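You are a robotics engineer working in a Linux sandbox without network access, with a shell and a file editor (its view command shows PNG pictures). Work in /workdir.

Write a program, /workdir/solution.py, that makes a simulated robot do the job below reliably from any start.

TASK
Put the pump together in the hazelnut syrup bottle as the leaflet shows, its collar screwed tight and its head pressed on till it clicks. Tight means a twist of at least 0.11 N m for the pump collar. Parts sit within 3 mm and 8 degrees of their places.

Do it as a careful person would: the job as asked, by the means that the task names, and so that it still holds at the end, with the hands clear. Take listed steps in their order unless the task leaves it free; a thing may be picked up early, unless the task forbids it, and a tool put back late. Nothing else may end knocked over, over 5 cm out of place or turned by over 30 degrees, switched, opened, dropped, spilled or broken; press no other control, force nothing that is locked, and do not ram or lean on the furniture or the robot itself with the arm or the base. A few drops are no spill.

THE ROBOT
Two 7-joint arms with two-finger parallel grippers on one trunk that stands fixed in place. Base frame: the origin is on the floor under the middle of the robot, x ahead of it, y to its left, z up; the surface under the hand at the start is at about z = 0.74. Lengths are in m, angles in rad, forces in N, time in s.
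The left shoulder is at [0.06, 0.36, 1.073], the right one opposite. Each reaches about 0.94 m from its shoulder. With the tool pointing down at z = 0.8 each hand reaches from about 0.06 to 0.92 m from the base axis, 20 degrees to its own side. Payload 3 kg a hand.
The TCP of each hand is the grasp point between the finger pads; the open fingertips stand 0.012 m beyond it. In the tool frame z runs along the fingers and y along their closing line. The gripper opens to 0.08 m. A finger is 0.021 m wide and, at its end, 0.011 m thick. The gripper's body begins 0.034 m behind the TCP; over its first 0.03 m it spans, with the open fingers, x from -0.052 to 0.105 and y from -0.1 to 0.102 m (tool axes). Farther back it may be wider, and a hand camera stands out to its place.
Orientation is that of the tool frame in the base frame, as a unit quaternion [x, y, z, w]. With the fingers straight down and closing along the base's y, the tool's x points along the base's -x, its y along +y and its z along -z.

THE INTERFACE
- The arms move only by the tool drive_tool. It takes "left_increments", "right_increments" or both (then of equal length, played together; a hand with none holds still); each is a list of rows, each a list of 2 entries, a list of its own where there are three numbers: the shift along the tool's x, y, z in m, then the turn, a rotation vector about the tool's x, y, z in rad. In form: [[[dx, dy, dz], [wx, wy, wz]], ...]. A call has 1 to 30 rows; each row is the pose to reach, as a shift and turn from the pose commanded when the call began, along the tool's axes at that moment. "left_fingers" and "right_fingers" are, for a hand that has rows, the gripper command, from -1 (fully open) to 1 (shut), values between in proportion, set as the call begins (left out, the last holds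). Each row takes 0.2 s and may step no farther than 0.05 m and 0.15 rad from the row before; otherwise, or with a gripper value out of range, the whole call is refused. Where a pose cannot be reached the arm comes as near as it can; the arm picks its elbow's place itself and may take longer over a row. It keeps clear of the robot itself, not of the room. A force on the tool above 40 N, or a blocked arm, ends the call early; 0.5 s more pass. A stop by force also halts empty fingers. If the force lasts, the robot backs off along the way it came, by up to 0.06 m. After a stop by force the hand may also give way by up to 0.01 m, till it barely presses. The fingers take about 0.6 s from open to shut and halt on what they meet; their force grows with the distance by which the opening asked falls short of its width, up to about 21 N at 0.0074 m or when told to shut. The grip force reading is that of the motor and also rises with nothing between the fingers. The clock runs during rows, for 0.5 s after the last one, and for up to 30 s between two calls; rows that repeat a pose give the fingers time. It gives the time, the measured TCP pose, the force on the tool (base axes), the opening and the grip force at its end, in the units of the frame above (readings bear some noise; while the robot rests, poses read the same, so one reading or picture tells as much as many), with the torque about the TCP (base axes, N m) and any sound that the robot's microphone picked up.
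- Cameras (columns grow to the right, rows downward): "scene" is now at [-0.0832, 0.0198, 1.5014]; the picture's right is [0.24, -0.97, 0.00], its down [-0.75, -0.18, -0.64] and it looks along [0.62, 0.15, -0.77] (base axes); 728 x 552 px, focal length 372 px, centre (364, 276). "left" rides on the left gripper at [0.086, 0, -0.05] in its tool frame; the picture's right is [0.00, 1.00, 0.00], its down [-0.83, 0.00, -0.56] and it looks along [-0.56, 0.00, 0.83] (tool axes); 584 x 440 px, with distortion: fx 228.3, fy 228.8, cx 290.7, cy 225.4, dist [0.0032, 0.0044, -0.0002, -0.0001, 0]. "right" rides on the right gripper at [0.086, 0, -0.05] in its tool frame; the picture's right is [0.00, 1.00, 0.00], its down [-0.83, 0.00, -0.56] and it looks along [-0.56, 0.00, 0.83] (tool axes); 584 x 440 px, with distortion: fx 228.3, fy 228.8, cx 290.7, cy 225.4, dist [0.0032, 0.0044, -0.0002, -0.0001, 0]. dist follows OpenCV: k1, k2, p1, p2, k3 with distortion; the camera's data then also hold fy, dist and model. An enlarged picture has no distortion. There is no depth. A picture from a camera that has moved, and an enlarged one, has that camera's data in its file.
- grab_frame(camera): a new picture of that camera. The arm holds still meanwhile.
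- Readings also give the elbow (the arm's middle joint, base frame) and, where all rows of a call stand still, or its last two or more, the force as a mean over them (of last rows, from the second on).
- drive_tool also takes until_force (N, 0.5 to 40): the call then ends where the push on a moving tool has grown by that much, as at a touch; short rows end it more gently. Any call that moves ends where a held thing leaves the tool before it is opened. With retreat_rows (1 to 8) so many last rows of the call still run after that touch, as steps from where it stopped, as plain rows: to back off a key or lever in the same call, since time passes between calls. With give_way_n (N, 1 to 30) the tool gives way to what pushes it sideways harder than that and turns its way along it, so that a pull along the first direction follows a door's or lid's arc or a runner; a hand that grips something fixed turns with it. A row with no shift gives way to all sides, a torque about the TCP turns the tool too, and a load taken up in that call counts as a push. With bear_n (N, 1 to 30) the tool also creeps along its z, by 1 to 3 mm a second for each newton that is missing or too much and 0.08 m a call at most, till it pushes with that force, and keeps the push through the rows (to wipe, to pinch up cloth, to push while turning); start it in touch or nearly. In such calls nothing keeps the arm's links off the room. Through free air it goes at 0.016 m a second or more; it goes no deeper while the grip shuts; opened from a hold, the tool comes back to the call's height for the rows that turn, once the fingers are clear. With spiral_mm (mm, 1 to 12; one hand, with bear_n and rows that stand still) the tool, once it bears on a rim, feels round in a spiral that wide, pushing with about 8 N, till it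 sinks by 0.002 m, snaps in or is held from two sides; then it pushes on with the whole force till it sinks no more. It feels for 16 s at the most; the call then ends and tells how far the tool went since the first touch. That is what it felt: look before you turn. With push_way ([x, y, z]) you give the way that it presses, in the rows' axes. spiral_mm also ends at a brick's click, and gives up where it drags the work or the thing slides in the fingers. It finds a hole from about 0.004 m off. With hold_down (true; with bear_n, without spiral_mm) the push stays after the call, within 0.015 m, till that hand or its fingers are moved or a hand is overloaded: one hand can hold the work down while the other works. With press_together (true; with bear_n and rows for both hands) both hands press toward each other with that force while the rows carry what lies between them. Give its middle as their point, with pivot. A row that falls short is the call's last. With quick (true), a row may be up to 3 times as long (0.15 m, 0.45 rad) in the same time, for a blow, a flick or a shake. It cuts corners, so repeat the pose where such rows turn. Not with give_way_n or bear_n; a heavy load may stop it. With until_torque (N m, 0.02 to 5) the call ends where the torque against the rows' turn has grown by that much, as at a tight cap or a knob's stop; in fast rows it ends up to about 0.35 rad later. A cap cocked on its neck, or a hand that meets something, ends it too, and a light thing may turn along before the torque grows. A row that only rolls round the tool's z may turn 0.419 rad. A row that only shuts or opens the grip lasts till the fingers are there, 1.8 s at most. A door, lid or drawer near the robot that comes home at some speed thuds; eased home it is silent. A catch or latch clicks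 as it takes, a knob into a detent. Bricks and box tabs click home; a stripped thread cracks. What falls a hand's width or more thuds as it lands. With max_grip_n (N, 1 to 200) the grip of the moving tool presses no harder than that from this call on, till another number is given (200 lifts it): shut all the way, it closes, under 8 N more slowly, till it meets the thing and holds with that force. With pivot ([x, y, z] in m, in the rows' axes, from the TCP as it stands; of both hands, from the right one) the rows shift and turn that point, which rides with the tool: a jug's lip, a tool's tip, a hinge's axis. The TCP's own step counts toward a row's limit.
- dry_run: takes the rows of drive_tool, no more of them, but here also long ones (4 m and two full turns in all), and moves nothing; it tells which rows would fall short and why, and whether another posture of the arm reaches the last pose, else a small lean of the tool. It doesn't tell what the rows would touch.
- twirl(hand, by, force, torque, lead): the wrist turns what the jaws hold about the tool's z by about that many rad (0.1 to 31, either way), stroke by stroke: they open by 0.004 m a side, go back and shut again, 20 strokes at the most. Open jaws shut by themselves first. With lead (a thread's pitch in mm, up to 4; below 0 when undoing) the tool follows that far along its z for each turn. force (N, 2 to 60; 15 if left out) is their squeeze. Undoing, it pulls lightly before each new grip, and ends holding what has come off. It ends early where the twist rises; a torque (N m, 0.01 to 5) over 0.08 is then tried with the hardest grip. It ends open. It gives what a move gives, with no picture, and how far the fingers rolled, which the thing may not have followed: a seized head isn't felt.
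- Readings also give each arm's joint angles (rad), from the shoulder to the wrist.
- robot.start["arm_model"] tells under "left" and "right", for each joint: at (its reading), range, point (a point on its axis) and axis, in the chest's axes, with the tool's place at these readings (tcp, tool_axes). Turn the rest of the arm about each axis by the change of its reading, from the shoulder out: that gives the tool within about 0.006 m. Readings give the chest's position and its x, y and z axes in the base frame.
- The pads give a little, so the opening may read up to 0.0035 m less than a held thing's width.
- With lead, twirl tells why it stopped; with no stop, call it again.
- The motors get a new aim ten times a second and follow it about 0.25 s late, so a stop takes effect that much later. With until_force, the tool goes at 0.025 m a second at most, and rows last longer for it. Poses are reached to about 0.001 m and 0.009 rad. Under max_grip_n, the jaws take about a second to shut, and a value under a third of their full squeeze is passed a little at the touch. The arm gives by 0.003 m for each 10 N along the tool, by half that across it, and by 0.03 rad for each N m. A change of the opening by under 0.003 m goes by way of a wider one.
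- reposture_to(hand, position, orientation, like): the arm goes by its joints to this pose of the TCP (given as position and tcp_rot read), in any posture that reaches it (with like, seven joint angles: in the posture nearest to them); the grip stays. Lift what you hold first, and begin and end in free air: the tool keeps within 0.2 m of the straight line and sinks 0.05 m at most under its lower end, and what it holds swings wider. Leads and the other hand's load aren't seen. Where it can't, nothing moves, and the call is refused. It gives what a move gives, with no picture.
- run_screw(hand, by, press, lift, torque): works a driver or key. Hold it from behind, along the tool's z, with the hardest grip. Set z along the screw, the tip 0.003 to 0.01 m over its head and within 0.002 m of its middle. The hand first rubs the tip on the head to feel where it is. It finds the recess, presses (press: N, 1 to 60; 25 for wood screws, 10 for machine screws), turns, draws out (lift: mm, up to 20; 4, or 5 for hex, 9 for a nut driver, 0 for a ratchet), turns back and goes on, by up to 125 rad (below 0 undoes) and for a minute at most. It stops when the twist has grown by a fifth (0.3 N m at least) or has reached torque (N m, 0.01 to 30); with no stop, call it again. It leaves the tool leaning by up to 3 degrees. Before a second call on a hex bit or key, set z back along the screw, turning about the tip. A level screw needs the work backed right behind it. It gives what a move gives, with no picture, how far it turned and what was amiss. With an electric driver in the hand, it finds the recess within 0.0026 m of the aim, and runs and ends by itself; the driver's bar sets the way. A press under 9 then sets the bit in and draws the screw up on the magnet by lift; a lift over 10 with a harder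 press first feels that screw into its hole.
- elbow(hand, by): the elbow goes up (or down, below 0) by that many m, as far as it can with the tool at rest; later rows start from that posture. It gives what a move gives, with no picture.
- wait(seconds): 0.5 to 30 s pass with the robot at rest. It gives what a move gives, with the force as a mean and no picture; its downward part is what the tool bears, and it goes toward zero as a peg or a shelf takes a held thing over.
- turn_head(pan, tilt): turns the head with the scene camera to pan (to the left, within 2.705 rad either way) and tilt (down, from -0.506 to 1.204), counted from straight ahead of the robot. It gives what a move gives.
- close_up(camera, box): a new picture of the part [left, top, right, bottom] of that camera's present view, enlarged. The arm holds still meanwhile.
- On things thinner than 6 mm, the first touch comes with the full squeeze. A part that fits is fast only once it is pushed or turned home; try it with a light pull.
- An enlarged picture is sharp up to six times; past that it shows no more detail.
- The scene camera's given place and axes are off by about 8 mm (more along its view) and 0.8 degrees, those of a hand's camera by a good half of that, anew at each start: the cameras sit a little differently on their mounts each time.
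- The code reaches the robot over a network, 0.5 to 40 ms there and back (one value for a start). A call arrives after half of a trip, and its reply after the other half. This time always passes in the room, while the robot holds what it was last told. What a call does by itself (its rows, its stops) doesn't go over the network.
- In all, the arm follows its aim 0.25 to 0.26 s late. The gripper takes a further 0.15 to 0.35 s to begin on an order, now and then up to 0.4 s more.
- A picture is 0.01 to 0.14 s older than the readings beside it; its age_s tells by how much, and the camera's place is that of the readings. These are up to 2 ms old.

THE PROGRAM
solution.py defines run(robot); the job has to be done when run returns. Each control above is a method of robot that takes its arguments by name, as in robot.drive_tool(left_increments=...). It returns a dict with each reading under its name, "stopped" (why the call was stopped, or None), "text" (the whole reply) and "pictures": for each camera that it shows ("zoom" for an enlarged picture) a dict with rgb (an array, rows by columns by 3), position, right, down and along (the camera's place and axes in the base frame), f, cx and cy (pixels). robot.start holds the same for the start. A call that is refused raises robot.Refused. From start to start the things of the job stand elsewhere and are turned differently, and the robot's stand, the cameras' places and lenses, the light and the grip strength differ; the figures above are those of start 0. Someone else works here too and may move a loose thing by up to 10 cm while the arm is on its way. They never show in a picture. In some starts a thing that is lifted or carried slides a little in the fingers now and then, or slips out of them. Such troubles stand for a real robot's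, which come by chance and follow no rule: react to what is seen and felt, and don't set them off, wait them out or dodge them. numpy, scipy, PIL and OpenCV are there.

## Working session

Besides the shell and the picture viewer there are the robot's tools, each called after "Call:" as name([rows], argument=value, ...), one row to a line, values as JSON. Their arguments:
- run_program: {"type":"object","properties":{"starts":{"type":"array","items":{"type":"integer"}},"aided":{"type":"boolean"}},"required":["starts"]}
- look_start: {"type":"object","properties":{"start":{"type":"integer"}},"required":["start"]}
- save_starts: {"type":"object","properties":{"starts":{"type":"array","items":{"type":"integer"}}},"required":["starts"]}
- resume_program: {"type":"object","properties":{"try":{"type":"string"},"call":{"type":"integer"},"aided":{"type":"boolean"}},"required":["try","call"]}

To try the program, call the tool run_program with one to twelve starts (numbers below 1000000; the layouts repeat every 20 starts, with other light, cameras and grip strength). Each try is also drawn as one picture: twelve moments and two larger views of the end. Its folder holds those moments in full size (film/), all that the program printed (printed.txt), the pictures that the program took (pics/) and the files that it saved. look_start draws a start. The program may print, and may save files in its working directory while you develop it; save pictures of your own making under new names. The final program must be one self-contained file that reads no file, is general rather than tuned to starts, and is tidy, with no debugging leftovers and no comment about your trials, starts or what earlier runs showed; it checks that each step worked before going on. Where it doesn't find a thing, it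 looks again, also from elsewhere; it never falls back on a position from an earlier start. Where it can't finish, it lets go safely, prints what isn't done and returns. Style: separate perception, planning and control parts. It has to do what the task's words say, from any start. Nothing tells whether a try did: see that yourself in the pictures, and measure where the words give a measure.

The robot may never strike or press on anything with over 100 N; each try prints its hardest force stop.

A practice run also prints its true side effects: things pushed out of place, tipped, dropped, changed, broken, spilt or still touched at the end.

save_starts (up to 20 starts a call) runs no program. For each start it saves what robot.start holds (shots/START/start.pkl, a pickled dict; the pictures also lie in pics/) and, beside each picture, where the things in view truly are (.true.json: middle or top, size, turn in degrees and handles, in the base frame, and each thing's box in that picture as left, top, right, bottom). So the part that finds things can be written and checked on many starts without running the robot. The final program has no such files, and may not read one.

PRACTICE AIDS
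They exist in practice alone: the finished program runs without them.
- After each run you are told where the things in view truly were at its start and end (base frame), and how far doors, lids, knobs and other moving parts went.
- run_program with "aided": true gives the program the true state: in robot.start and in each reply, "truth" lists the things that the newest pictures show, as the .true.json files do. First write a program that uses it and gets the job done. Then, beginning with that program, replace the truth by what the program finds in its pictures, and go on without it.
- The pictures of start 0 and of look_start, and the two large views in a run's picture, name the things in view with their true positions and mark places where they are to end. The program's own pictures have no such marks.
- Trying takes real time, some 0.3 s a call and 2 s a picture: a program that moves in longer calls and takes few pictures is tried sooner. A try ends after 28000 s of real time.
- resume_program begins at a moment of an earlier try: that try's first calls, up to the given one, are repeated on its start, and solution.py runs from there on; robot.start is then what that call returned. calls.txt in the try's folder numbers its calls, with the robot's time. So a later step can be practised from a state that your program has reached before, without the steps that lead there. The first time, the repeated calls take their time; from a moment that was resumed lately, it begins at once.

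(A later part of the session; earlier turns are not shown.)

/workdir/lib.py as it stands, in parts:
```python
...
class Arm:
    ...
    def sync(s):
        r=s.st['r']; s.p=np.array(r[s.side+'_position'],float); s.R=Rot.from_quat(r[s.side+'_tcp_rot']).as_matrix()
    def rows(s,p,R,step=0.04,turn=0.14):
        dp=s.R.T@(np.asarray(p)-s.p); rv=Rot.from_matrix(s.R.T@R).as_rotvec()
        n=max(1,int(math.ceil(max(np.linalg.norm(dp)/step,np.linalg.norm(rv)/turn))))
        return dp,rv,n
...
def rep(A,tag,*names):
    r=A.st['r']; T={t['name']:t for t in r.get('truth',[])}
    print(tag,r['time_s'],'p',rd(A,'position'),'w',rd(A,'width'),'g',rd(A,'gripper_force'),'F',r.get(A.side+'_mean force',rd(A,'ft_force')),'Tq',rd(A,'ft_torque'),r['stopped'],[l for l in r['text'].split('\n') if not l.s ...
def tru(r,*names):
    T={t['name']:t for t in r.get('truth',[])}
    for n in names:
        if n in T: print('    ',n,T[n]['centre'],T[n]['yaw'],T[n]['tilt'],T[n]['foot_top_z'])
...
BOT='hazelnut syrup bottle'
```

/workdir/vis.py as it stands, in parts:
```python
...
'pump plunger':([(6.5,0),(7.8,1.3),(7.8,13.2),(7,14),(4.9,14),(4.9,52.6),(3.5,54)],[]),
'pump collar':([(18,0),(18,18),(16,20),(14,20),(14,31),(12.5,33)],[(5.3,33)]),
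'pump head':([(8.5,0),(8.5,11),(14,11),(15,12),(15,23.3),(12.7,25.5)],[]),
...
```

View /workdir/pics/a.png

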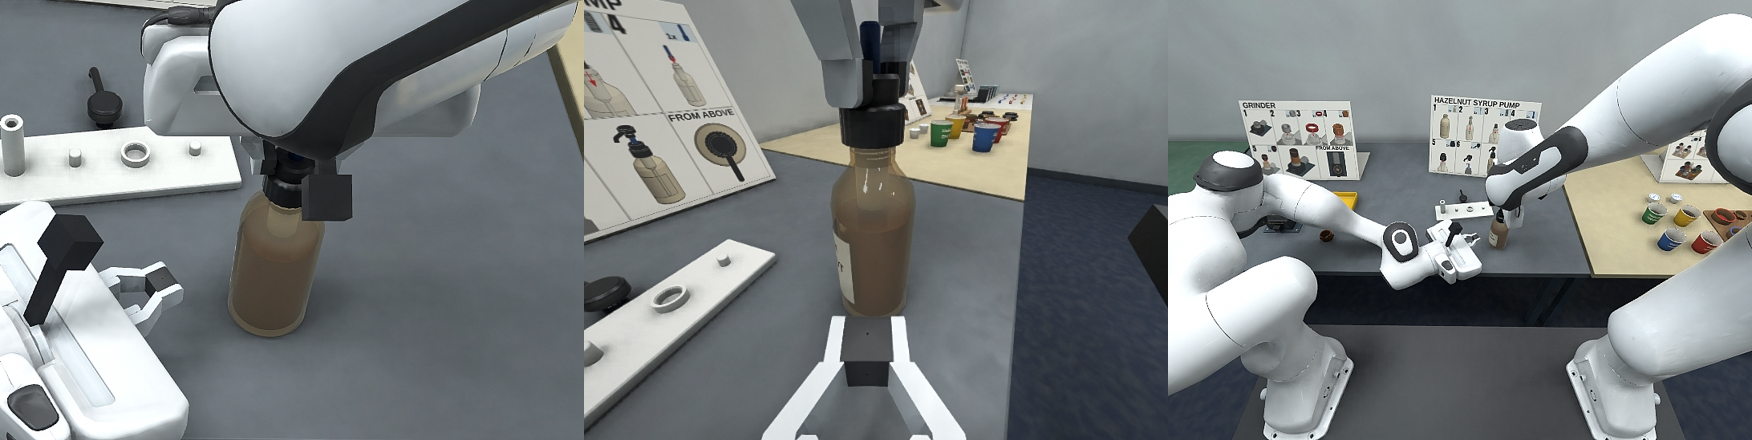

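```bash
cd /workdir; cat > solution.py <<'E'
import sys,os
sys.path.insert(0,'/workdir')
from lib import *
import json
def run(robot):
    st={'r':robot.start}
    L=Arm(robot,'left',st); R=Arm(robot,'right',st); A=R
    def look(): tru(robot.grab_frame(camera='scene'),BOT,'pump collar')
    def roll(a,step=0.3,hold=0,**kw):
        n=max(1,int(np.ceil(abs(a)/step))); rows=[[[0,0,0],[0,0,a*(i+1)/n]] for i in range(n)]; rows+=[rows[-1]]*hold
        r=robot.drive_tool(right_increments=rows,**kw); st['r']=r; A.sync(); return r
    def yaw(): return np.degrees(np.arctan2(-A.R[1,0],-A.R[0,0])).round(1)
    def stroke(a,N):
        roll(0,hold=3,bear_n=N); roll(a,bear_n=N,until_torque=0.1); rep(A,'turn %s'%yaw()); look()
    stroke(1.2,10)
    for i in range(3):
        roll(0,hold=3,bear_n=1); rep(A,'ease')
        roll(0,hold=3,right_fingers=0); rep(A,'open'); roll(-4.8,0.4); rep(A,'back'); roll(0,hold=5,right_fingers=1); rep(A,'shut'); stroke(4.8,10)
    roll(0,hold=3,bear_n=1); roll(0,hold=3,right_fingers=0); roll(-4.8,0.4); roll(0,hold=5,right_fingers=1); roll(0,hold=5,bear_n=20)
    roll(2.4,bear_n=20,until_torque=0.1); rep(A,'turn %s'%yaw()); look()
    for i in range(16):
        roll(0.15,hold=3,bear_n=20); rep(A,'turn %s'%yaw())
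        if i%2: look()
E
```

```text
(no output)
```

Call:
resume_program(try="009_start16", call=108, aided=true)

```text
start 16: the program ran to its end; ended at 198 s after 55 calls; force stops 0; side effects: pump collar is still touched; picture: runs/012_start16/film.png
truly, at the start (base frame, m): hazelnut syrup bottle middle [0.446, -0.13, 0.812], turned 107.0 degrees; pump barrel middle [0.574, 0.067, 0.825], turned -82.0 degrees; pump spring middle [0.523, 0.167, 0.758], turned 176.0 degrees; pump plunger middle [0.508, -0.044, 0.767], turned -127.0 degrees; pump collar middle [0.415, 0.007, 0.756], turned 35.0 degrees; pump head middle [0.658, -0.003, 0.753], turned 102.0 degrees; drying stand middle [0.585, -0.01, 0.773], turned -82.0 degrees; pump leaflet middle [0.876, -0.081, 0.873], turned -98.0 degrees
truly, at the end (base frame, m): hazelnut syrup bottle middle [0.448, -0.127, 0.812], turned 20.0 degrees; pump barrel middle [0.448, -0.127, 0.824], turned -178.0 degrees; pump plunger middle [0.448, -0.128, 0.906], turned 142.0 degrees; pump collar middle [0.448, -0.127, 0.887], turned -53.0 degrees; pump head middle [0.658, -0.003, 0.753], turned 102.0 degrees; drying stand middle [0.585, -0.01, 0.773], turned -82.0 degrees; worn burr middle [0.46, 0.46, 0.752], turned -70.0 degrees; scrap tray middle [0.61, 0.46, 0.754], turned -90.0 degrees; bean funnel middle [0.53, 0.63, 0.873], turned -90.0 degrees; pump leaflet middle [0.876, -0.081, 0.873], turned -98.0 degrees
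-0.1291, 0.9023] w 0.028 g 43.0 F [-0.8, -1.92, 19.66] Tq [-0.15, -0.01, -0.01] None []
turn 34.6 181.7 p [0.4478, -0.1292, 0.9023] w 0.028 g 42.6 F [-0.63, -2.13, 19.61] Tq [-0.21, 0.0, 0.07] None []
     hazelnut syrup bottle [0.447, -0.13, 0.812] 103.0 0 [0.74, 0.885]
     pump collar [0.447, -0.13, 0.888] 49.0 0 [0.871, 0.904]
turn 26.1 183.1 p [0.4479, -0.1294, 0.9022] w 0.0282 g 43.3 F [-1.1, -1.74, 19.48] Tq [-0.14, -0.01, 0.13] None []
turn 17.2 184.5 p [0.4481, -0.1293, 0.9021] w 0.0282 g 42.7 F [-1.56, -1.59, 20.4] Tq [-0.14, 0.07, 0.15] None []
     hazelnut syrup bottle [0.447, -0.13, 0.812] 102.0 0 [0.74, 0.885]
     pump collar [0.447, -0.13, 0.887] 32.0 0 [0.871, 0.904]
turn 8.7 185.9 p [0.4482, -0.1294, 0.902] w 0.0281 g 43.1 F [-0.78, -0.94, 19.34] Tq [-0.12, -0.01, 0.13] None []
turn 0.3 187.2 p [0.448, -0.1291, 0.902] w 0.0281 g 42.9 F [-1.1, -1.38, 20.97] Tq [-0.17, 0.07, 0.18] None []
     hazelnut syrup bottle [0.447, -0.129, 0.812] 88.0 0 [0.74, 0.885]
     pump collar [0.447, -0.129, 0.887] 15.0 0 [0.871, 0.904]
turn -8.3 188.6 p [0.4479, -0.1288, 0.902] w 0.0281 g 42.7 F [0.58, -1.33, 20.13] Tq [-0.19, -0.01, 0.1] None []
turn -16.8 190.0 p [0.4483, -0.1287, 0.902] w 0.0281 g 43.4 F [1.56, -1.4, 20.3] Tq [-0.23, -0.01, 0.09] None []
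     hazelnut syrup bottle [0.447, -0.128, 0.812] 71.0 0 [0.74, 0.885]
     pump collar [0.447, -0.128, 0.887] -2.0 0 [0.871, 0.904]
turn -25.3 191.4 p [0.448, -0.1285, 0.902] w 0.0281 g 43.5 F [-0.61, -0.4, 20.32] Tq [-0.17, 0.03, 0.18] None []
turn -34.2 192.7 p [0.4472, -0.1286, 0.9022] w 0.0281 g 42.9 F [-0.91, -1.31, 20.17] Tq [-0.3, 0.06, 0.12] None []
     hazelnut syrup bottle [0.446, -0.128, 0.812] 54.0 0 [0.74, 0.885]
     pump collar [0.446, -0.128, 0.887] -19.0 0 [0.871, 0.904]
turn -42.5 194.2 p [0.4474, -0.1281, 0.9022] w 0.0281 g 43.2 F [-0.46, -0.19, 20.12] Tq [-0.15, 0.07, 0.11] None []
turn -51.2 195.5 p [0.4482, -0.1286, 0.9021] w 0.0281 g 42.9 F [-0.38, 0.16, 20.5] Tq [-0.12, 0.06, 0.17] None []
     hazelnut syrup bottle [0.447, -0.128, 0.812] 37.0 0 [0.74, 0.885]
     pump collar [0.447, -0.128, 0.887] -36.0 0 [0.871, 0.904]
turn -59.9 196.9 p [0.4482, -0.1287, 0.9021] w 0.0281 g 43.1 F [1.13, -2.16, 19.46] Tq [-0.08, -0.05, 0.13] None []
turn -68.5 198.2 p [0.4485, -0.1282, 0.9022] w 0.0281 g 43.5 F [1.7, 0.71, 20.21] Tq [-0.13, 0.04, 0.17] None []
     hazelnut syrup bottle [0.448, -0.127, 0.812] 20.0 0 [0.74, 0.885]
     pump collar [0.448, -0.127, 0.887] -53.0 0 [0.871, 0.904]
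```

```bash
cd /workdir; d=$(ls -d runs/* | tail -1); cat $d/printed.txt | cut -c1-250 | head -48
```

```text
turn -68.7 123.2 p [0.4463, -0.1298, 0.9119] w 0.0274 g 42.3 F [0.8, 1.6, 7.3] Tq [-0.06, 0.08, -0.03] None []
     hazelnut syrup bottle [0.446, -0.13, 0.813] 106.0 0 [0.74, 0.885]
     pump collar [0.446, -0.13, 0.896] -35.0 0 [0.879, 0.912]
ease 124.7 p [0.4458, -0.1301, 0.9121] w 0.0274 g 42.5 F [0.35, 0.72, 3.06] Tq [0.01, -0.04, 0.01] None []
open 126.8 p [0.4455, -0.1299, 0.9124] w 0.0403 g 0.0 F [0.15, 0.3, 0.23] Tq [-0.04, 0.04, -0.01] None []
back 129.8 p [0.4457, -0.13, 0.9116] w 0.0403 g 0.1 F [-0.2, 0.4, 0.4] Tq [0.0, 0.02, -0.02] None []
shut 131.9 p [0.4457, -0.13, 0.9116] w 0.0274 g 42.7 F [0.21, -0.3, 0.08] Tq [0.0, 0.03, -0.03] None []
turn -69.1 137.2 p [0.4467, -0.1306, 0.9091] w 0.0274 g 43.1 F [1.1, 0.1, 8.9] Tq [-0.07, 0.19, 0.03] None []
     hazelnut syrup bottle [0.446, -0.13, 0.812] 105.0 0 [0.74, 0.885]
     pump collar [0.446, -0.13, 0.894] 50.0 0 [0.877, 0.91]
ease 138.6 p [0.4455, -0.1306, 0.9093] w 0.0274 g 43.4 F [1.24, 0.19, 1.77] Tq [-0.05, -0.13, 0.01] None []
open 140.3 p [0.4459, -0.1306, 0.9083] w 0.0403 g 0.0 F [0.58, -0.03, 0.3] Tq [-0.01, 0.01, 0.0] None []
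back 143.3 p [0.4451, -0.1306, 0.9089] w 0.0403 g 0.2 F [-0.2, 0.0, 0.3] Tq [0.0, 0.02, 0.0] None []
shut 145.4 p [0.4452, -0.1306, 0.9089] w 0.0274 g 43.3 F [0.06, 0.31, 0.18] Tq [0.01, -0.01, -0.03] None []
turn -68.6 150.7 p [0.4464, -0.1304, 0.9067] w 0.0273 g 43.4 F [0.6, -2.7, 8.2] Tq [-0.08, 0.06, 0.0] None []
     hazelnut syrup bottle [0.446, -0.13, 0.813] 105.0 0 [0.74, 0.885]
     pump collar [0.446, -0.129, 0.891] 135.0 0 [0.875, 0.908]
ease 152.1 p [0.4454, -0.1304, 0.907] w 0.0273 g 43.5 F [1.07, -0.89, 2.08] Tq [-0.05, -0.1, 0.0] None []
open 153.8 p [0.4453, -0.1307, 0.9069] w 0.0395 g 0.0 F [0.32, -0.27, 0.02] Tq [0.01, 0.0, 0.0] None []
back 156.8 p [0.4462, -0.1302, 0.9063] w 0.0395 g 0.2 F [0.3, -0.6, -0.2] Tq [-0.01, 0.01, -0.02] None []
shut 158.9 p [0.445, -0.1298, 0.9061] w 0.0281 g 42.9 F [-0.04, 0.38, 0.04] Tq [-0.02, 0.04, 0.02] None []
turn -68.8 164.2 p [0.4468, -0.1303, 0.9039] w 0.0278 g 42.8 F [0.1, -1.5, 8.4] Tq [-0.09, 0.07, 0.0] None []
     hazelnut syrup bottle [0.447, -0.129, 0.812] 103.0 0 [0.74, 0.885]
     pump collar [0.447, -0.129, 0.889] -139.0 0 [0.873, 0.906]
turn 68.9 176.2 p [0.4471, -0.129, 0.9026] w 0.028 g 42.7 F [-1.8, -2.3, 18.5] Tq [-0.18, -0.02, -0.05] None []
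     hazelnut syrup bottle [0.447, -0.13, 0.812] 103.0 0 [0.74, 0.885]
     pump collar [0.447, -0.13, 0.888] 84.0 0 [0.871, 0.904]
turn 60.3 177.6 p [0.4472, -0.1289, 0.9025] w 0.028 g 42.9 F [-1.73, -2.13, 19.86] Tq [-0.15, -0.02, 0.06] None []
turn 52.0 178.9 p [0.4473, -0.129, 0.9024] w 0.028 g 43.3 F [-0.47, -2.19, 19.97] Tq [-0.13, 0.03, -0.04] None []
     hazelnut syrup bottle [0.447, -0.13, 0.812] 103.0 0 [0.74, 0.885]
     pump collar [0.447, -0.13, 0.888] 66.0 0 [0.871, 0.904]
turn 43.0 180.4 p [0.4475, -0.1291, 0.9023] w 0.028 g 43.0 F [-0.8, -1.92, 19.66] Tq [-0.15, -0.01, -0.01] None []
turn 34.6 181.7 p [0.4478, -0.1292, 0.9023] w 0.028 g 42.6 F [-0.63, -2.13, 19.61] Tq [-0.21, 0.0, 0.07] None []
     hazelnut syrup bottle [0.447, -0.13, 0.812] 103.0 0 [0.74, 0.885]
     pump collar [0.447, -0.13, 0.888] 49.0 0 [0.871, 0.904]
turn 26.1 183.1 p [0.4479, -0.1294, 0.9022] w 0.0282 g 43.3 F [-1.1, -1.74, 19.48] Tq [-0.14, -0.01, 0.13] None []
turn 17.2 184.5 p [0.4481, -0.1293, 0.9021] w 0.0282 g 42.7 F [-1.56, -1.59, 20.4] Tq [-0.14, 0.07, 0.15] None []
     hazelnut syrup bottle [0.447, -0.13, 0.812] 102.0 0 [0.74, 0.885]
     pump collar [0.447, -0.13, 0.887] 32.0 0 [0.871, 0.904]
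turn 8.7 185.9 p [0.4482, -0.1294, 0.902] w 0.0281 g 43.1 F [-0.78, -0.94, 19.34] Tq [-0.12, -0.01, 0.13] None []
turn 0.3 187.2 p [0.448, -0.1291, 0.902] w 0.0281 g 42.9 F [-1.1, -1.38, 20.97] Tq [-0.17, 0.07, 0.18] None []
     hazelnut syrup bottle [0.447, -0.129, 0.812] 88.0 0 [0.74, 0.885]
     pump collar [0.447, -0.129, 0.887] 15.0 0 [0.871, 0.904]
turn -8.3 188.6 p [0.4479, -0.1288, 0.902] w 0.0281 g 42.7 F [0.58, -1.33, 20.13] Tq [-0.19, -0.01, 0.1] None []
turn -16.8 190.0 p [0.4483, -0.1287, 0.902] w 0.0281 g 43.4 F [1.56, -1.4, 20.3] Tq [-0.23, -0.01, 0.09] None []
     hazelnut syrup bottle [0.447, -0.128, 0.812] 71.0 0 [0.74, 0.885]
     pump collar [0.447, -0.128, 0.887] -2.0 0 [0.871, 0.904]
turn -25.3 191.4 p [0.448, -0.1285, 0.902] w 0.0281 g 43.5 F [-0.61, -0.4, 20.32] Tq [-0.17, 0.03, 0.18] None []
```

```bash
cd /workdir; ls; echo; cat lib.py; echo ------; cat vis.py
```

```text
__pycache__
ba.py
fing.py
last.py
lib.py
mont.py
pics
runs
shots
solution.py
start0
t1.py
t2.py
t3.py
t4.py
tab.py
vis.py

import numpy as np, math
from scipy.spatial.transform import Rotation as Rot, Slerp
from PIL import Image
DOWN=np.array([[-1.,0,0],[0,1,0],[0,0,-1]])
def Rz(a): return Rot.from_rotvec([0,0,a]).as_matrix()
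def Ry(a): return Rot.from_rotvec([0,a,0]).as_matrix()
def Rx(a): return Rot.from_rotvec([a,0,0]).as_matrix()
class Arm:
    def __init__(s,robot,side,st):
        s.robot=robot; s.side=side; s.st=st
        s.p=np.array(st['r'][side+'_position'],float); s.R=Rot.from_quat(st['r'][side+'_tcp_rot']).as_matrix()
    def sync(s):
        r=s.st['r']; s.p=np.array(r[s.side+'_position'],float); s.R=Rot.from_quat(r[s.side+'_tcp_rot']).as_matrix()
    def rows(s,p,R,step=0.04,turn=0.14):
        dp=s.R.T@(np.asarray(p)-s.p); rv=Rot.from_matrix(s.R.T@R).as_rotvec()
        n=max(1,int(math.ceil(max(np.linalg.norm(dp)/step,np.linalg.norm(rv)/turn))))
        return dp,rv,n
    def go(s,p,R=None,step=0.04,turn=0.14,fingers=None,hold=0,**kw):
        R=s.R if R is None else R
        while True:
            dp,rv,n=s.rows(p,R,step,turn)
            m=min(n,30-hold)
            rows=[[list(map(float,dp*(i+1)/n)),list(map(float,rv*(i+1)/n))] for i in range(m)]
            rows+= [rows[-1]]*hold
            a={s.side+'_increments':rows}
            if fingers is not None: a[s.side+'_fingers']=fingers
            r=s.robot.drive_tool(**a,**kw); s.st['r']=r
            s.p=s.p+s.R@(dp*m/n); s.R=s.R@Rot.from_rotvec(rv*m/n).as_matrix()
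            if r['stopped']:
                print('STOP',r['stopped']); s.sync(); return r
            if m==n: return r
def project(pic,P):
    d=np.asarray(P)-pic['position']
    z=d@pic['along']
    return np.array([pic['cx']+pic['f']*(d@pic['right'])/z, pic['cy']+pic.get('fy',pic['f'])*(d@pic['down'])/z])
def zoom_at(robot,cam,pic,P,size):
    c=project(pic,P); d=(np.asarray(P)-pic['position'])@pic['along']
    H,W=pic['rgb'].shape[:2]
    h=max(size*pic['f']/d/2,H/12); w=h*W/H
    u=min(max(c[0],w),W-w); v=min(max(c[1],h),H-h)
    return robot.close_up(camera=cam,box=[int(u-w),int(v-h),int(u+w),int(v+h)])['pictures']['zoom']
CAMP=np.array([0.086,0,-0.05]); CAMA=np.array([-0.5617,0,0.8274])
def frame(z,x):
    z=np.array(z,float); z/=np.linalg.norm(z); x=np.array(x,float); x-=z*(x@z); x/=np.linalg.norm(x)
    return np.stack([x,np.cross(z,x),z],1)
def repo(A,p,R,like=None):
    kw={} if like is None else {'like':list(map(float,like))}
    r=A.robot.reposture_to(hand=A.side,position=list(map(float,p)),orientation=list(map(float,Rot.from_matrix(R).as_quat())),**kw)
    A.st['r']=r; A.p=np.array(p,float); A.R=R; return r
from vis import View,coarse_mount,calibrate
def calib(A):
    robot=A.robot
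    r=A.go(A.p,fingers=0,hold=5); w=r[A.side+'_width']
    m,_=coarse_mount(View(robot.start['pictures'][A.side],tool=True),0.08)
    vs=[View(robot.start['pictures'][A.side],tool=True)]; ws=[0.08]
    m,_,_=calibrate(vs,ws,m,(4,3))
    vs=[View(robot.close_up(camera=A.side,box=b)['pictures']['zoom'],tool=True) for b in ([100,265,332,440],[252,265,484,440])]; ws=[w,w]
    r=A.go(A.p,fingers=-1,hold=5); w=r[A.side+'_width']
    vs+=[View(robot.close_up(camera=A.side,box=b)['pictures']['zoom'],tool=True) for b in ([60,265,292,440],[292,265,524,440])]; ws+=[w,w]
    A.mount,q,dw=calibrate(vs,ws,m,(5,3,3)); print('mount',A.side,np.round(A.mount*1e3,2),q,dw)
    return A.mount
def rd(A,k): return A.st['r'][A.side+'_'+k]
def fine(A,p,R=None,n=2,**kw):
    R=A.R if R is None else R
    r=A.go(p,R,hold=2,**kw)
    for _ in range(n):
        e=np.asarray(p)-rd(A,'position')
        if np.linalg.norm(e)<2.5e-4: break
        r=A.go(A.p+e,hold=2)
    return r
def rep(A,tag,*names):
    r=A.st['r']; T={t['name']:t for t in r.get('truth',[])}
    print(tag,r['time_s'],'p',rd(A,'position'),'w',rd(A,'width'),'g',rd(A,'gripper_force'),'F',r.get(A.side+'_mean force',rd(A,'ft_force')),'Tq',rd(A,'ft_torque'),r['stopped'],[l for l in r['text'].split('\n') if not l.startswith(('left','right','chest','head p','time'))])
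def tru(r,*names):
    T={t['name']:t for t in r.get('truth',[])}
    for n in names:
        if n in T: print('    ',n,T[n]['centre'],T[n]['yaw'],T[n]['tilt'],T[n]['foot_top_z'])
def snap(A,P,size,*names):
    r=A.robot.grab_frame(camera=A.side); tru(r,*names)
    return zoom_at(A.robot,A.side,r['pictures'][A.side],P,size)
BOT='hazelnut syrup bottle'
------
import numpy as np, cv2, json
from scipy.spatial.transform import Rotation as Rot
from scipy.optimize import least_squares
from PIL import Image
def unit(v):
    v=np.asarray(v,float); return v/np.linalg.norm(v,axis=-1,keepdims=True)
def ortho(M):
    U,_,V=np.linalg.svd(M); return U@V
CAM_P=np.array([0.0863,0,-0.0507])
CAM_R=np.column_stack([[0,1,0],unit([-0.8269,0,-0.5623]),unit([-0.5623,0,0.8269])])
class View:
    def __init__(s,pic,mount=None,tool=False):
        s.rgb=pic['rgb']; s.h,s.w=s.rgb.shape[:2]
        s.f=np.array([pic['f'],pic.get('fy',pic['f'])]); s.c=np.array([pic['cx'],pic['cy']])-0.4; s.dist=np.array(pic.get('dist',np.zeros(5)),float)
        if tool: s.R0,s.p0=CAM_R,CAM_P
        else: s.R0=ortho(np.column_stack([pic['right'],pic['down'],pic['along']])); s.p0=np.array(pic['position'],float)
        s.set(np.zeros(6) if mount is None else mount)
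        s.rgb_f=cv2.GaussianBlur(s.rgb.astype(np.float32),(0,0),0.8)
    def set(s,m):
        s.p=s.p0+s.R0@m[:3]; s.R=s.R0@Rot.from_rotvec(m[3:6]).as_matrix()
    def project(s,X):
        d=(np.asarray(X)-s.p)@s.R; n=d[...,:2]/np.maximum(d[...,2:],1e-3)
        r2=np.minimum((n**2).sum(-1,keepdims=True),4)
        return s.c+s.f*n*(1+s.dist[0]*r2+s.dist[1]*r2**2)
    def rays(s,uv):
        n=(np.asarray(uv,float)-s.c)/s.f; m=n
        for _ in range(4):
            r2=(m**2).sum(-1,keepdims=True); m=n/(1+s.dist[0]*r2+s.dist[1]*r2**2)
        return unit(np.concatenate([m,np.ones(m.shape[:-1]+(1,))],-1)@s.R.T)
    def at_height(s,uv,z):
        d=s.rays(uv); return s.p+d*((z-s.p[2])/d[...,2:])
def load(path):
    d=json.load(open(path+'.json')); d={k:(np.array(v) if isinstance(v,list) else v) for k,v in d.items()}
    d['rgb']=np.array(Image.open(path+'.png').convert('RGB')); return d
def profiles(img,uv,n,reach):
    k=np.arange(-reach-1,reach+2); t=n[:,::-1]*[1,-1]
    acc=0
    for o in (-1.5,0,1.5):
        P=(uv[:,None]+o*t[:,None]+k[None,:,None]*n[:,None]).astype(np.float32)
        acc=acc+cv2.remap(img,P[...,0],P[...,1],cv2.INTER_LINEAR,borderMode=cv2.BORDER_REPLICATE)
    return (acc[:,2:]-acc[:,:-2])/6
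def find_edges(view,X,T,reach,sign=None):
    uv=view.project(X); t=unit(view.project(X+1e-4*T)-uv); n=t[:,::-1]*[1,-1]
    g=profiles(view.rgb_f,uv,n,reach); g=np.sqrt((g**2).mean(-1))
    k=np.arange(-reach,reach+1)
    peak=np.zeros_like(g,bool); peak[:,1:-1]=(g[:,1:-1]>=g[:,:-2])&(g[:,1:-1]>g[:,2:])
    sc=np.where(peak,np.sqrt(g)*np.exp(-0.5*(k/(0.7*reach))**2),0)
    i=np.clip(sc.argmax(1),1,len(k)-2); r=np.arange(len(i))
    a,b,c=g[r,i-1],g[r,i],g[r,i+1]
    off=k[i]+np.clip(0.5*(a-c)/np.minimum(a-2*b+c,-1e-9),-1,1)
    ok=(sc.max(1)>0)&(b>1.5)&(uv>3).all(1)&(uv<[view.w-4,view.h-4]).all(1)
    return uv+off[:,None]*n,n,ok,b
def draw(view,X,col=(255,255,0),scale=2,im=None):
    if im is None: im=cv2.resize(view.rgb,None,fx=scale,fy=scale,interpolation=cv2.INTER_CUBIC)
    for u,v in (view.project(X)+0.5)*scale-0.5:
        if abs(u)<1e4 and abs(v)<1e4: cv2.circle(im,(int(round(u)),int(round(v))),1,col,-1)
    return im

# ---- fingers
FINGER_EDGES=1e-3*np.array([[[8.89,9.51,-5.2],[8.89,9.46,8]],[[7.3,8.04,-6.73],[-7.3,8.04,-6.73]],[[-8.83,1,-6.23],[-8.83,7.5,-6.23]],[[6.9,1.5,10.45],[6.9,8,10.45]],[[-8.83,0.07,-5.2],[-8.83,0.07,-0.7]],
 [[-8.94,8.57,-7.73],[-11.56,22.22,-30.73]],[[8.88,16.44,-7.73],[9.68,26.1,-23.73]],[[8.83,14.35,-5.2],[8.83,14.21,8]],[[8.83,1,-6.23],[8.83,7.5,-6.23]]])
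def finger_contour(width,n=12,edges=FINGER_EDGES):
    t=np.linspace(0,1,n)[None,:,None]
    X=(edges[:,:1]+t*(edges[:,1:]-edges[:,:1])+[0,width/2,0]).reshape(-1,3)
    T=np.repeat(unit(edges[:,1]-edges[:,0]),n,0)
    return np.vstack([X,X*[1,-1,1]]),np.vstack([T,T*[1,-1,1]])
def sample(img,uv):
    uv=np.asarray(uv,np.float32); shape=uv.shape[:-1]; flat=uv.reshape(-1,2); n=len(flat)
    pad=np.zeros((-n%1024,2),np.float32); m=np.vstack([flat,pad]).reshape(-1,1024,2)
    out=cv2.remap(img,m,None,cv2.INTER_LINEAR,borderMode=cv2.BORDER_REPLICATE)
    return out.reshape((-1,)+img.shape[2:])[:n].reshape(shape+img.shape[2:])
def coarse_mount(v,width):
    grey=np.log(cv2.GaussianBlur(v.rgb.mean(2).astype(np.float32),(0,0),1.0)+10)
    X,T=finger_contour(width,4,FINGER_EDGES[:5])
    v.set(np.zeros(6)); uv=v.project(X); t=unit(v.project(X+1e-4*T)-uv); n=t[:,::-1]*[1,-1]
    mid=v.project(np.c_[0*X[:,0],np.sign(X[:,1])*(width/2+0.004),0*X[:,0]+.002])
    n*=np.sign(((uv-mid)*n).sum(1))[:,None]
    g=np.stack(np.meshgrid(np.arange(-14,14.1,1),np.arange(-14,14.1,1),np.arange(-16,24.1,1.5),indexing='ij'),-1).reshape(-1,3)*1e-3
    P=v.project(X[None]-(g@v.R.T)[:,None])
    sc=np.clip(sample(grey,P+2.5*n)-sample(grey,P-2.5*n),-0.6,0.6).mean(1)
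    return np.r_[g[sc.argmax()],0,0,0],sc.max()
def calibrate(views,widths,m,reaches=(10,6,4,3)):
    ws=sorted(set(widths)); x=np.r_[m*1e3,np.zeros(len(ws))]
    def contour(x,v,w):
        v.set(x[:6]/1e3); return finger_contour(w+x[6+ws.index(w)]/1e3)
    for reach in reaches:
        obs=[find_edges(v,*contour(x,v,w),reach) for v,w in zip(views,widths)]
        def res(x):
            r=np.concatenate([((v.project(contour(x,v,w)[0])-uv)*n).sum(1)[ok] for v,w,(uv,n,ok,_) in zip(views,widths,obs)])
            s=reach/6
            return np.r_[np.sign(r)*s*np.sqrt(np.log1p((r/s)**2)),x[3:6]/8*0.5,x[6:]/0.1*0.5]
        r=least_squares(res,x); x=r.x
    return x[:6]/1e3,np.mean(abs(r.fun[:-3-len(ws)])<0.4),x[6:]

# ---- solids of revolution
def basis(axis):
    a=unit(axis); u=unit(np.cross([0,1,0] if abs(a[1])<0.9 else [1,0,0],a)); return np.column_stack([u,np.cross(a,u),a])
class Solid:
    """profile: (r,z) mm bottom to top; rings: extra always-drawn circles (r,z)"""
    def __init__(s,profile,rings=()):
        s.P=np.array(profile,float)*1e-3; s.rings=np.array(rings,float).reshape(-1,2)*1e-3
        s.zs=s.P[:,1]+np.arange(len(s.P))*1e-9
    def inside(s,Q,margin=1.5e-4):
        r=np.hypot(Q[...,0],Q[...,1]); z=Q[...,2]
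        return (r<np.minimum(np.interp(z-margin/2,s.zs,s.P[:,0],left=0,right=0),np.interp(z+margin/2,s.zs,s.P[:,0],left=0,right=0))-margin)
    def contour(s,eye,step=0.001):
        """edge points and tangents in the solid's frame as seen from eye (same frame)"""
        P=np.vstack([[0,s.P[0,1]],s.P,[0,s.P[-1,1]]]); d=np.diff(P,axis=0); N=unit(np.c_[d[:,1],-d[:,0]])
        D=np.hypot(eye[0],eye[1]); phi=np.arctan2(eye[1],eye[0]); X=[];T=[]
        def circle(r,z):
            a=phi+np.linspace(0,2*np.pi,max(12,int(2*np.pi*r/step)),endpoint=False)
            return a,np.c_[r*np.cos(a),r*np.sin(a),np.full(len(a),z)],np.c_[-np.sin(a),np.cos(a),0*a]
        for i in range(1,len(P)-1):
            r,z=P[i]
            if d[i-1,0]*d[i,1]-d[i-1,1]*d[i,0]<=0: continue
            a,x,t=circle(r,z); f=[N[k,0]*(D*np.cos(a-phi)-r)+N[k,1]*(eye[2]-z)>0 for k in(i-1,i)]
            X.append(x[f[0]!=f[1]]); T.append(t[f[0]!=f[1]])
        for r,z in s.rings:
            _,x,t=circle(r,z); X.append(x); T.append(t)
        for i in range(len(d)):
            L=np.linalg.norm(d[i])
            if abs(N[i,0])<0.05 or L<step: continue
            k=min(int(L/step),30); q=P[i]+((np.arange(k)+0.5)/k)[:,None]*d[i]
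            c=(q[0,0]-N[i,1]/N[i,0]*(eye[2]-q[0,1]))/max(D,1e-6)
            if abs(c)>=1: continue
            for a in (phi+np.arccos(c),phi-np.arccos(c)):
                X.append(np.c_[q[:,0]*np.cos(a),q[:,0]*np.sin(a),q[:,1]]); T.append(np.tile([d[i,0]*np.cos(a)/L,d[i,0]*np.sin(a)/L,d[i,1]/L],(k,1)))
        X=np.vstack(X);T=np.vstack(T)
        Q=X[:,None]+unit(eye-X)[:,None]*np.geomspace(0.0008,0.15,40)[None,:,None]
        vis=~s.inside(Q).any(1)
        return X[vis],T[vis]
PROF={
'pump plunger':([(6.5,0),(7.8,1.3),(7.8,13.2),(7,14),(4.9,14),(4.9,52.6),(3.5,54)],[]),
'pump collar':([(18,0),(18,18),(16,20),(14,20),(14,31),(12.5,33)],[(5.3,33)]),
'pump head':([(8.5,0),(8.5,11),(14,11),(15,12),(15,23.3),(12.7,25.5)],[]),
'pump barrel':([(2.9,0),(2.9,78),(3.5,78),(10.2,87),(10.2,135),(13.2,135),(13.2,137),(10.2,137),(10.2,146)],[(8.7,146)]),
'hazelnut syrup bottle':([(27,0),(29.5,2.5),(29.5,100),(27,111),(17,124),(14,129),(13.5,129),(13.5,145)],[]),
'pump spring':([(7.3,0),(7.3,36)],[]),
}
```

```bash
cd /workdir; cat solution.py; echo -----; cat mont.py last.py; ls runs; ls shots/0 shots/0/pics; cat shots/0/pics/*scene*.true.json | head -150
```

```text
import sys,os
sys.path.insert(0,'/workdir')
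from lib import *
import json
def run(robot):
    st={'r':robot.start}
    L=Arm(robot,'left',st); R=Arm(robot,'right',st); A=R
    def look(): tru(robot.grab_frame(camera='scene'),BOT,'pump collar')
    def roll(a,step=0.3,hold=0,**kw):
        n=max(1,int(np.ceil(abs(a)/step))); rows=[[[0,0,0],[0,0,a*(i+1)/n]] for i in range(n)]; rows+=[rows[-1]]*hold
        r=robot.drive_tool(right_increments=rows,**kw); st['r']=r; A.sync(); return r
    def yaw(): return np.degrees(np.arctan2(-A.R[1,0],-A.R[0,0])).round(1)
    def stroke(a,N):
        roll(0,hold=3,bear_n=N); roll(a,bear_n=N,until_torque=0.1); rep(A,'turn %s'%yaw()); look()
    stroke(1.2,10)
    for i in range(3):
        roll(0,hold=3,bear_n=1); rep(A,'ease')
        roll(0,hold=3,right_fingers=0); rep(A,'open'); roll(-4.8,0.4); rep(A,'back'); roll(0,hold=5,right_fingers=1); rep(A,'shut'); stroke(4.8,10)
    roll(0,hold=3,bear_n=1); roll(0,hold=3,right_fingers=0); roll(-4.8,0.4); roll(0,hold=5,right_fingers=1); roll(0,hold=5,bear_n=20)
    roll(2.4,bear_n=20,until_torque=0.1); rep(A,'turn %s'%yaw()); look()
    for i in range(16):
        roll(0.15,hold=3,bear_n=20); rep(A,'turn %s'%yaw())
        if i%2: look()
-----
from PIL import Image
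import numpy as np
def mont(ims,path,cols=3,size=(584,440),rot=False):
    rows=(len(ims)+cols-1)//cols
    W=Image.new('RGB',(size[0]*cols,size[1]*rows))
    for i,im in enumerate(ims):
        if isinstance(im,dict): im=im['rgb']
        if isinstance(im,str): im=Image.open(im)
        elif isinstance(im,np.ndarray): im=Image.fromarray(im)
        im=im.convert('RGB').resize(size)
        if rot: im=im.rotate(180)
        W.paste(im,((i%cols)*size[0],(i//cols)*size[1]))
    W.save(path)
import sys,glob,os
from mont import mont
d=sorted(glob.glob('runs/*'))[-1] if len(sys.argv)<2 or sys.argv[1]=='-' else glob.glob('runs/'+sys.argv[1]+'*')[0]
z=sorted(glob.glob(d+'/pics/*zoom.png'))
a=int(sys.argv[2]) if len(sys.argv)>2 else 0
z=z[a:a+20]
print(d,[os.path.basename(p)[:3] for p in z])
if z: mont(z,'pics/a.png',cols=5 if len(z)>12 else 4,size=(390,294),rot=True)
002_start1
003_start1
004_start0
004_start9
005_start0
006_start16
007_start16
008_start16
009_start16
010_start16
011_start16
012_start16
shots/0:
pics
start.pkl

shots/0/pics:
000_left.json
000_left.png
000_left.true.json
000_right.json
000_right.png
000_right.true.json
000_scene.json
000_scene.png
000_scene.true.json
{"time_s": 0.0, "things": [{"name": "hazelnut syrup bottle", "centre": [0.44, -0.026, 0.812], "size": [0.059, 0.059, 0.145], "yaw": -110.0, "tilt": 0, "foot_top_z": [0.74, 0.885], "box": [421, 267, 453, 320]}, {"name": "pump barrel", "centre": [0.571, 0.306, 0.825], "size": [0.026, 0.026, 0.146], "yaw": -70.0, "tilt": 0, "foot_top_z": [0.752, 0.898], "box": [307, 201, 319, 232]}, {"name": "pump spring", "centre": [0.616, -0.034, 0.758], "size": [0.014, 0.015, 0.036], "yaw": 75.0, "tilt": 0, "foot_top_z": [0.74, 0.776], "box": [441, 246, 449, 259]}, {"name": "pump plunger", "centre": [0.512, 0.003, 0.767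], "size": [0.016, 0.016, 0.054], "yaw": -142.0, "tilt": 0, "foot_top_z": [0.74, 0.794], "box": [422, 270, 429, 287]}, {"name": "pump collar", "centre": [0.439, 0.089, 0.756], "size": [0.036, 0.036, 0.033], "yaw": 132.0, "tilt": 0, "foot_top_z": [0.74, 0.773], "box": [379, 289, 394, 308]}, {"name": "pump head", "centre": [0.711, 0.25, 0.753], "size": [0.03, 0.069, 0.026], "yaw": 1.0, "tilt": 0, "foot_top_z": [0.74, 0.766], "box": [340, 207, 363, 219]}, {"name": "drying stand", "centre": [0.597, 0.232, 0.773], "size": [0.21, 0.072, 0.067], "yaw": -70.0, "tilt": 0, "foot_top_z": [0.74, 0.807], "box": [309, 228, 386, 258]}, {"name": "green espresso cup", "centre": [0.605, -0.535, 0.771], "size": [0.06, 0.06, 0.062], "yaw": -110.0, "tilt": 0, "foot_top_z": [0.74, 0.802], "box": [636, 270, 675, 303]}, {"name": "blue espresso cup", "centre": [0.49, -0.54, 0.771], "size": [0.06, 0.06, 0.062], "yaw": -85.0, "tilt": 0, "foot_top_z": [0.74, 0.802], "box": [648, 310, 693, 345]}]}
```

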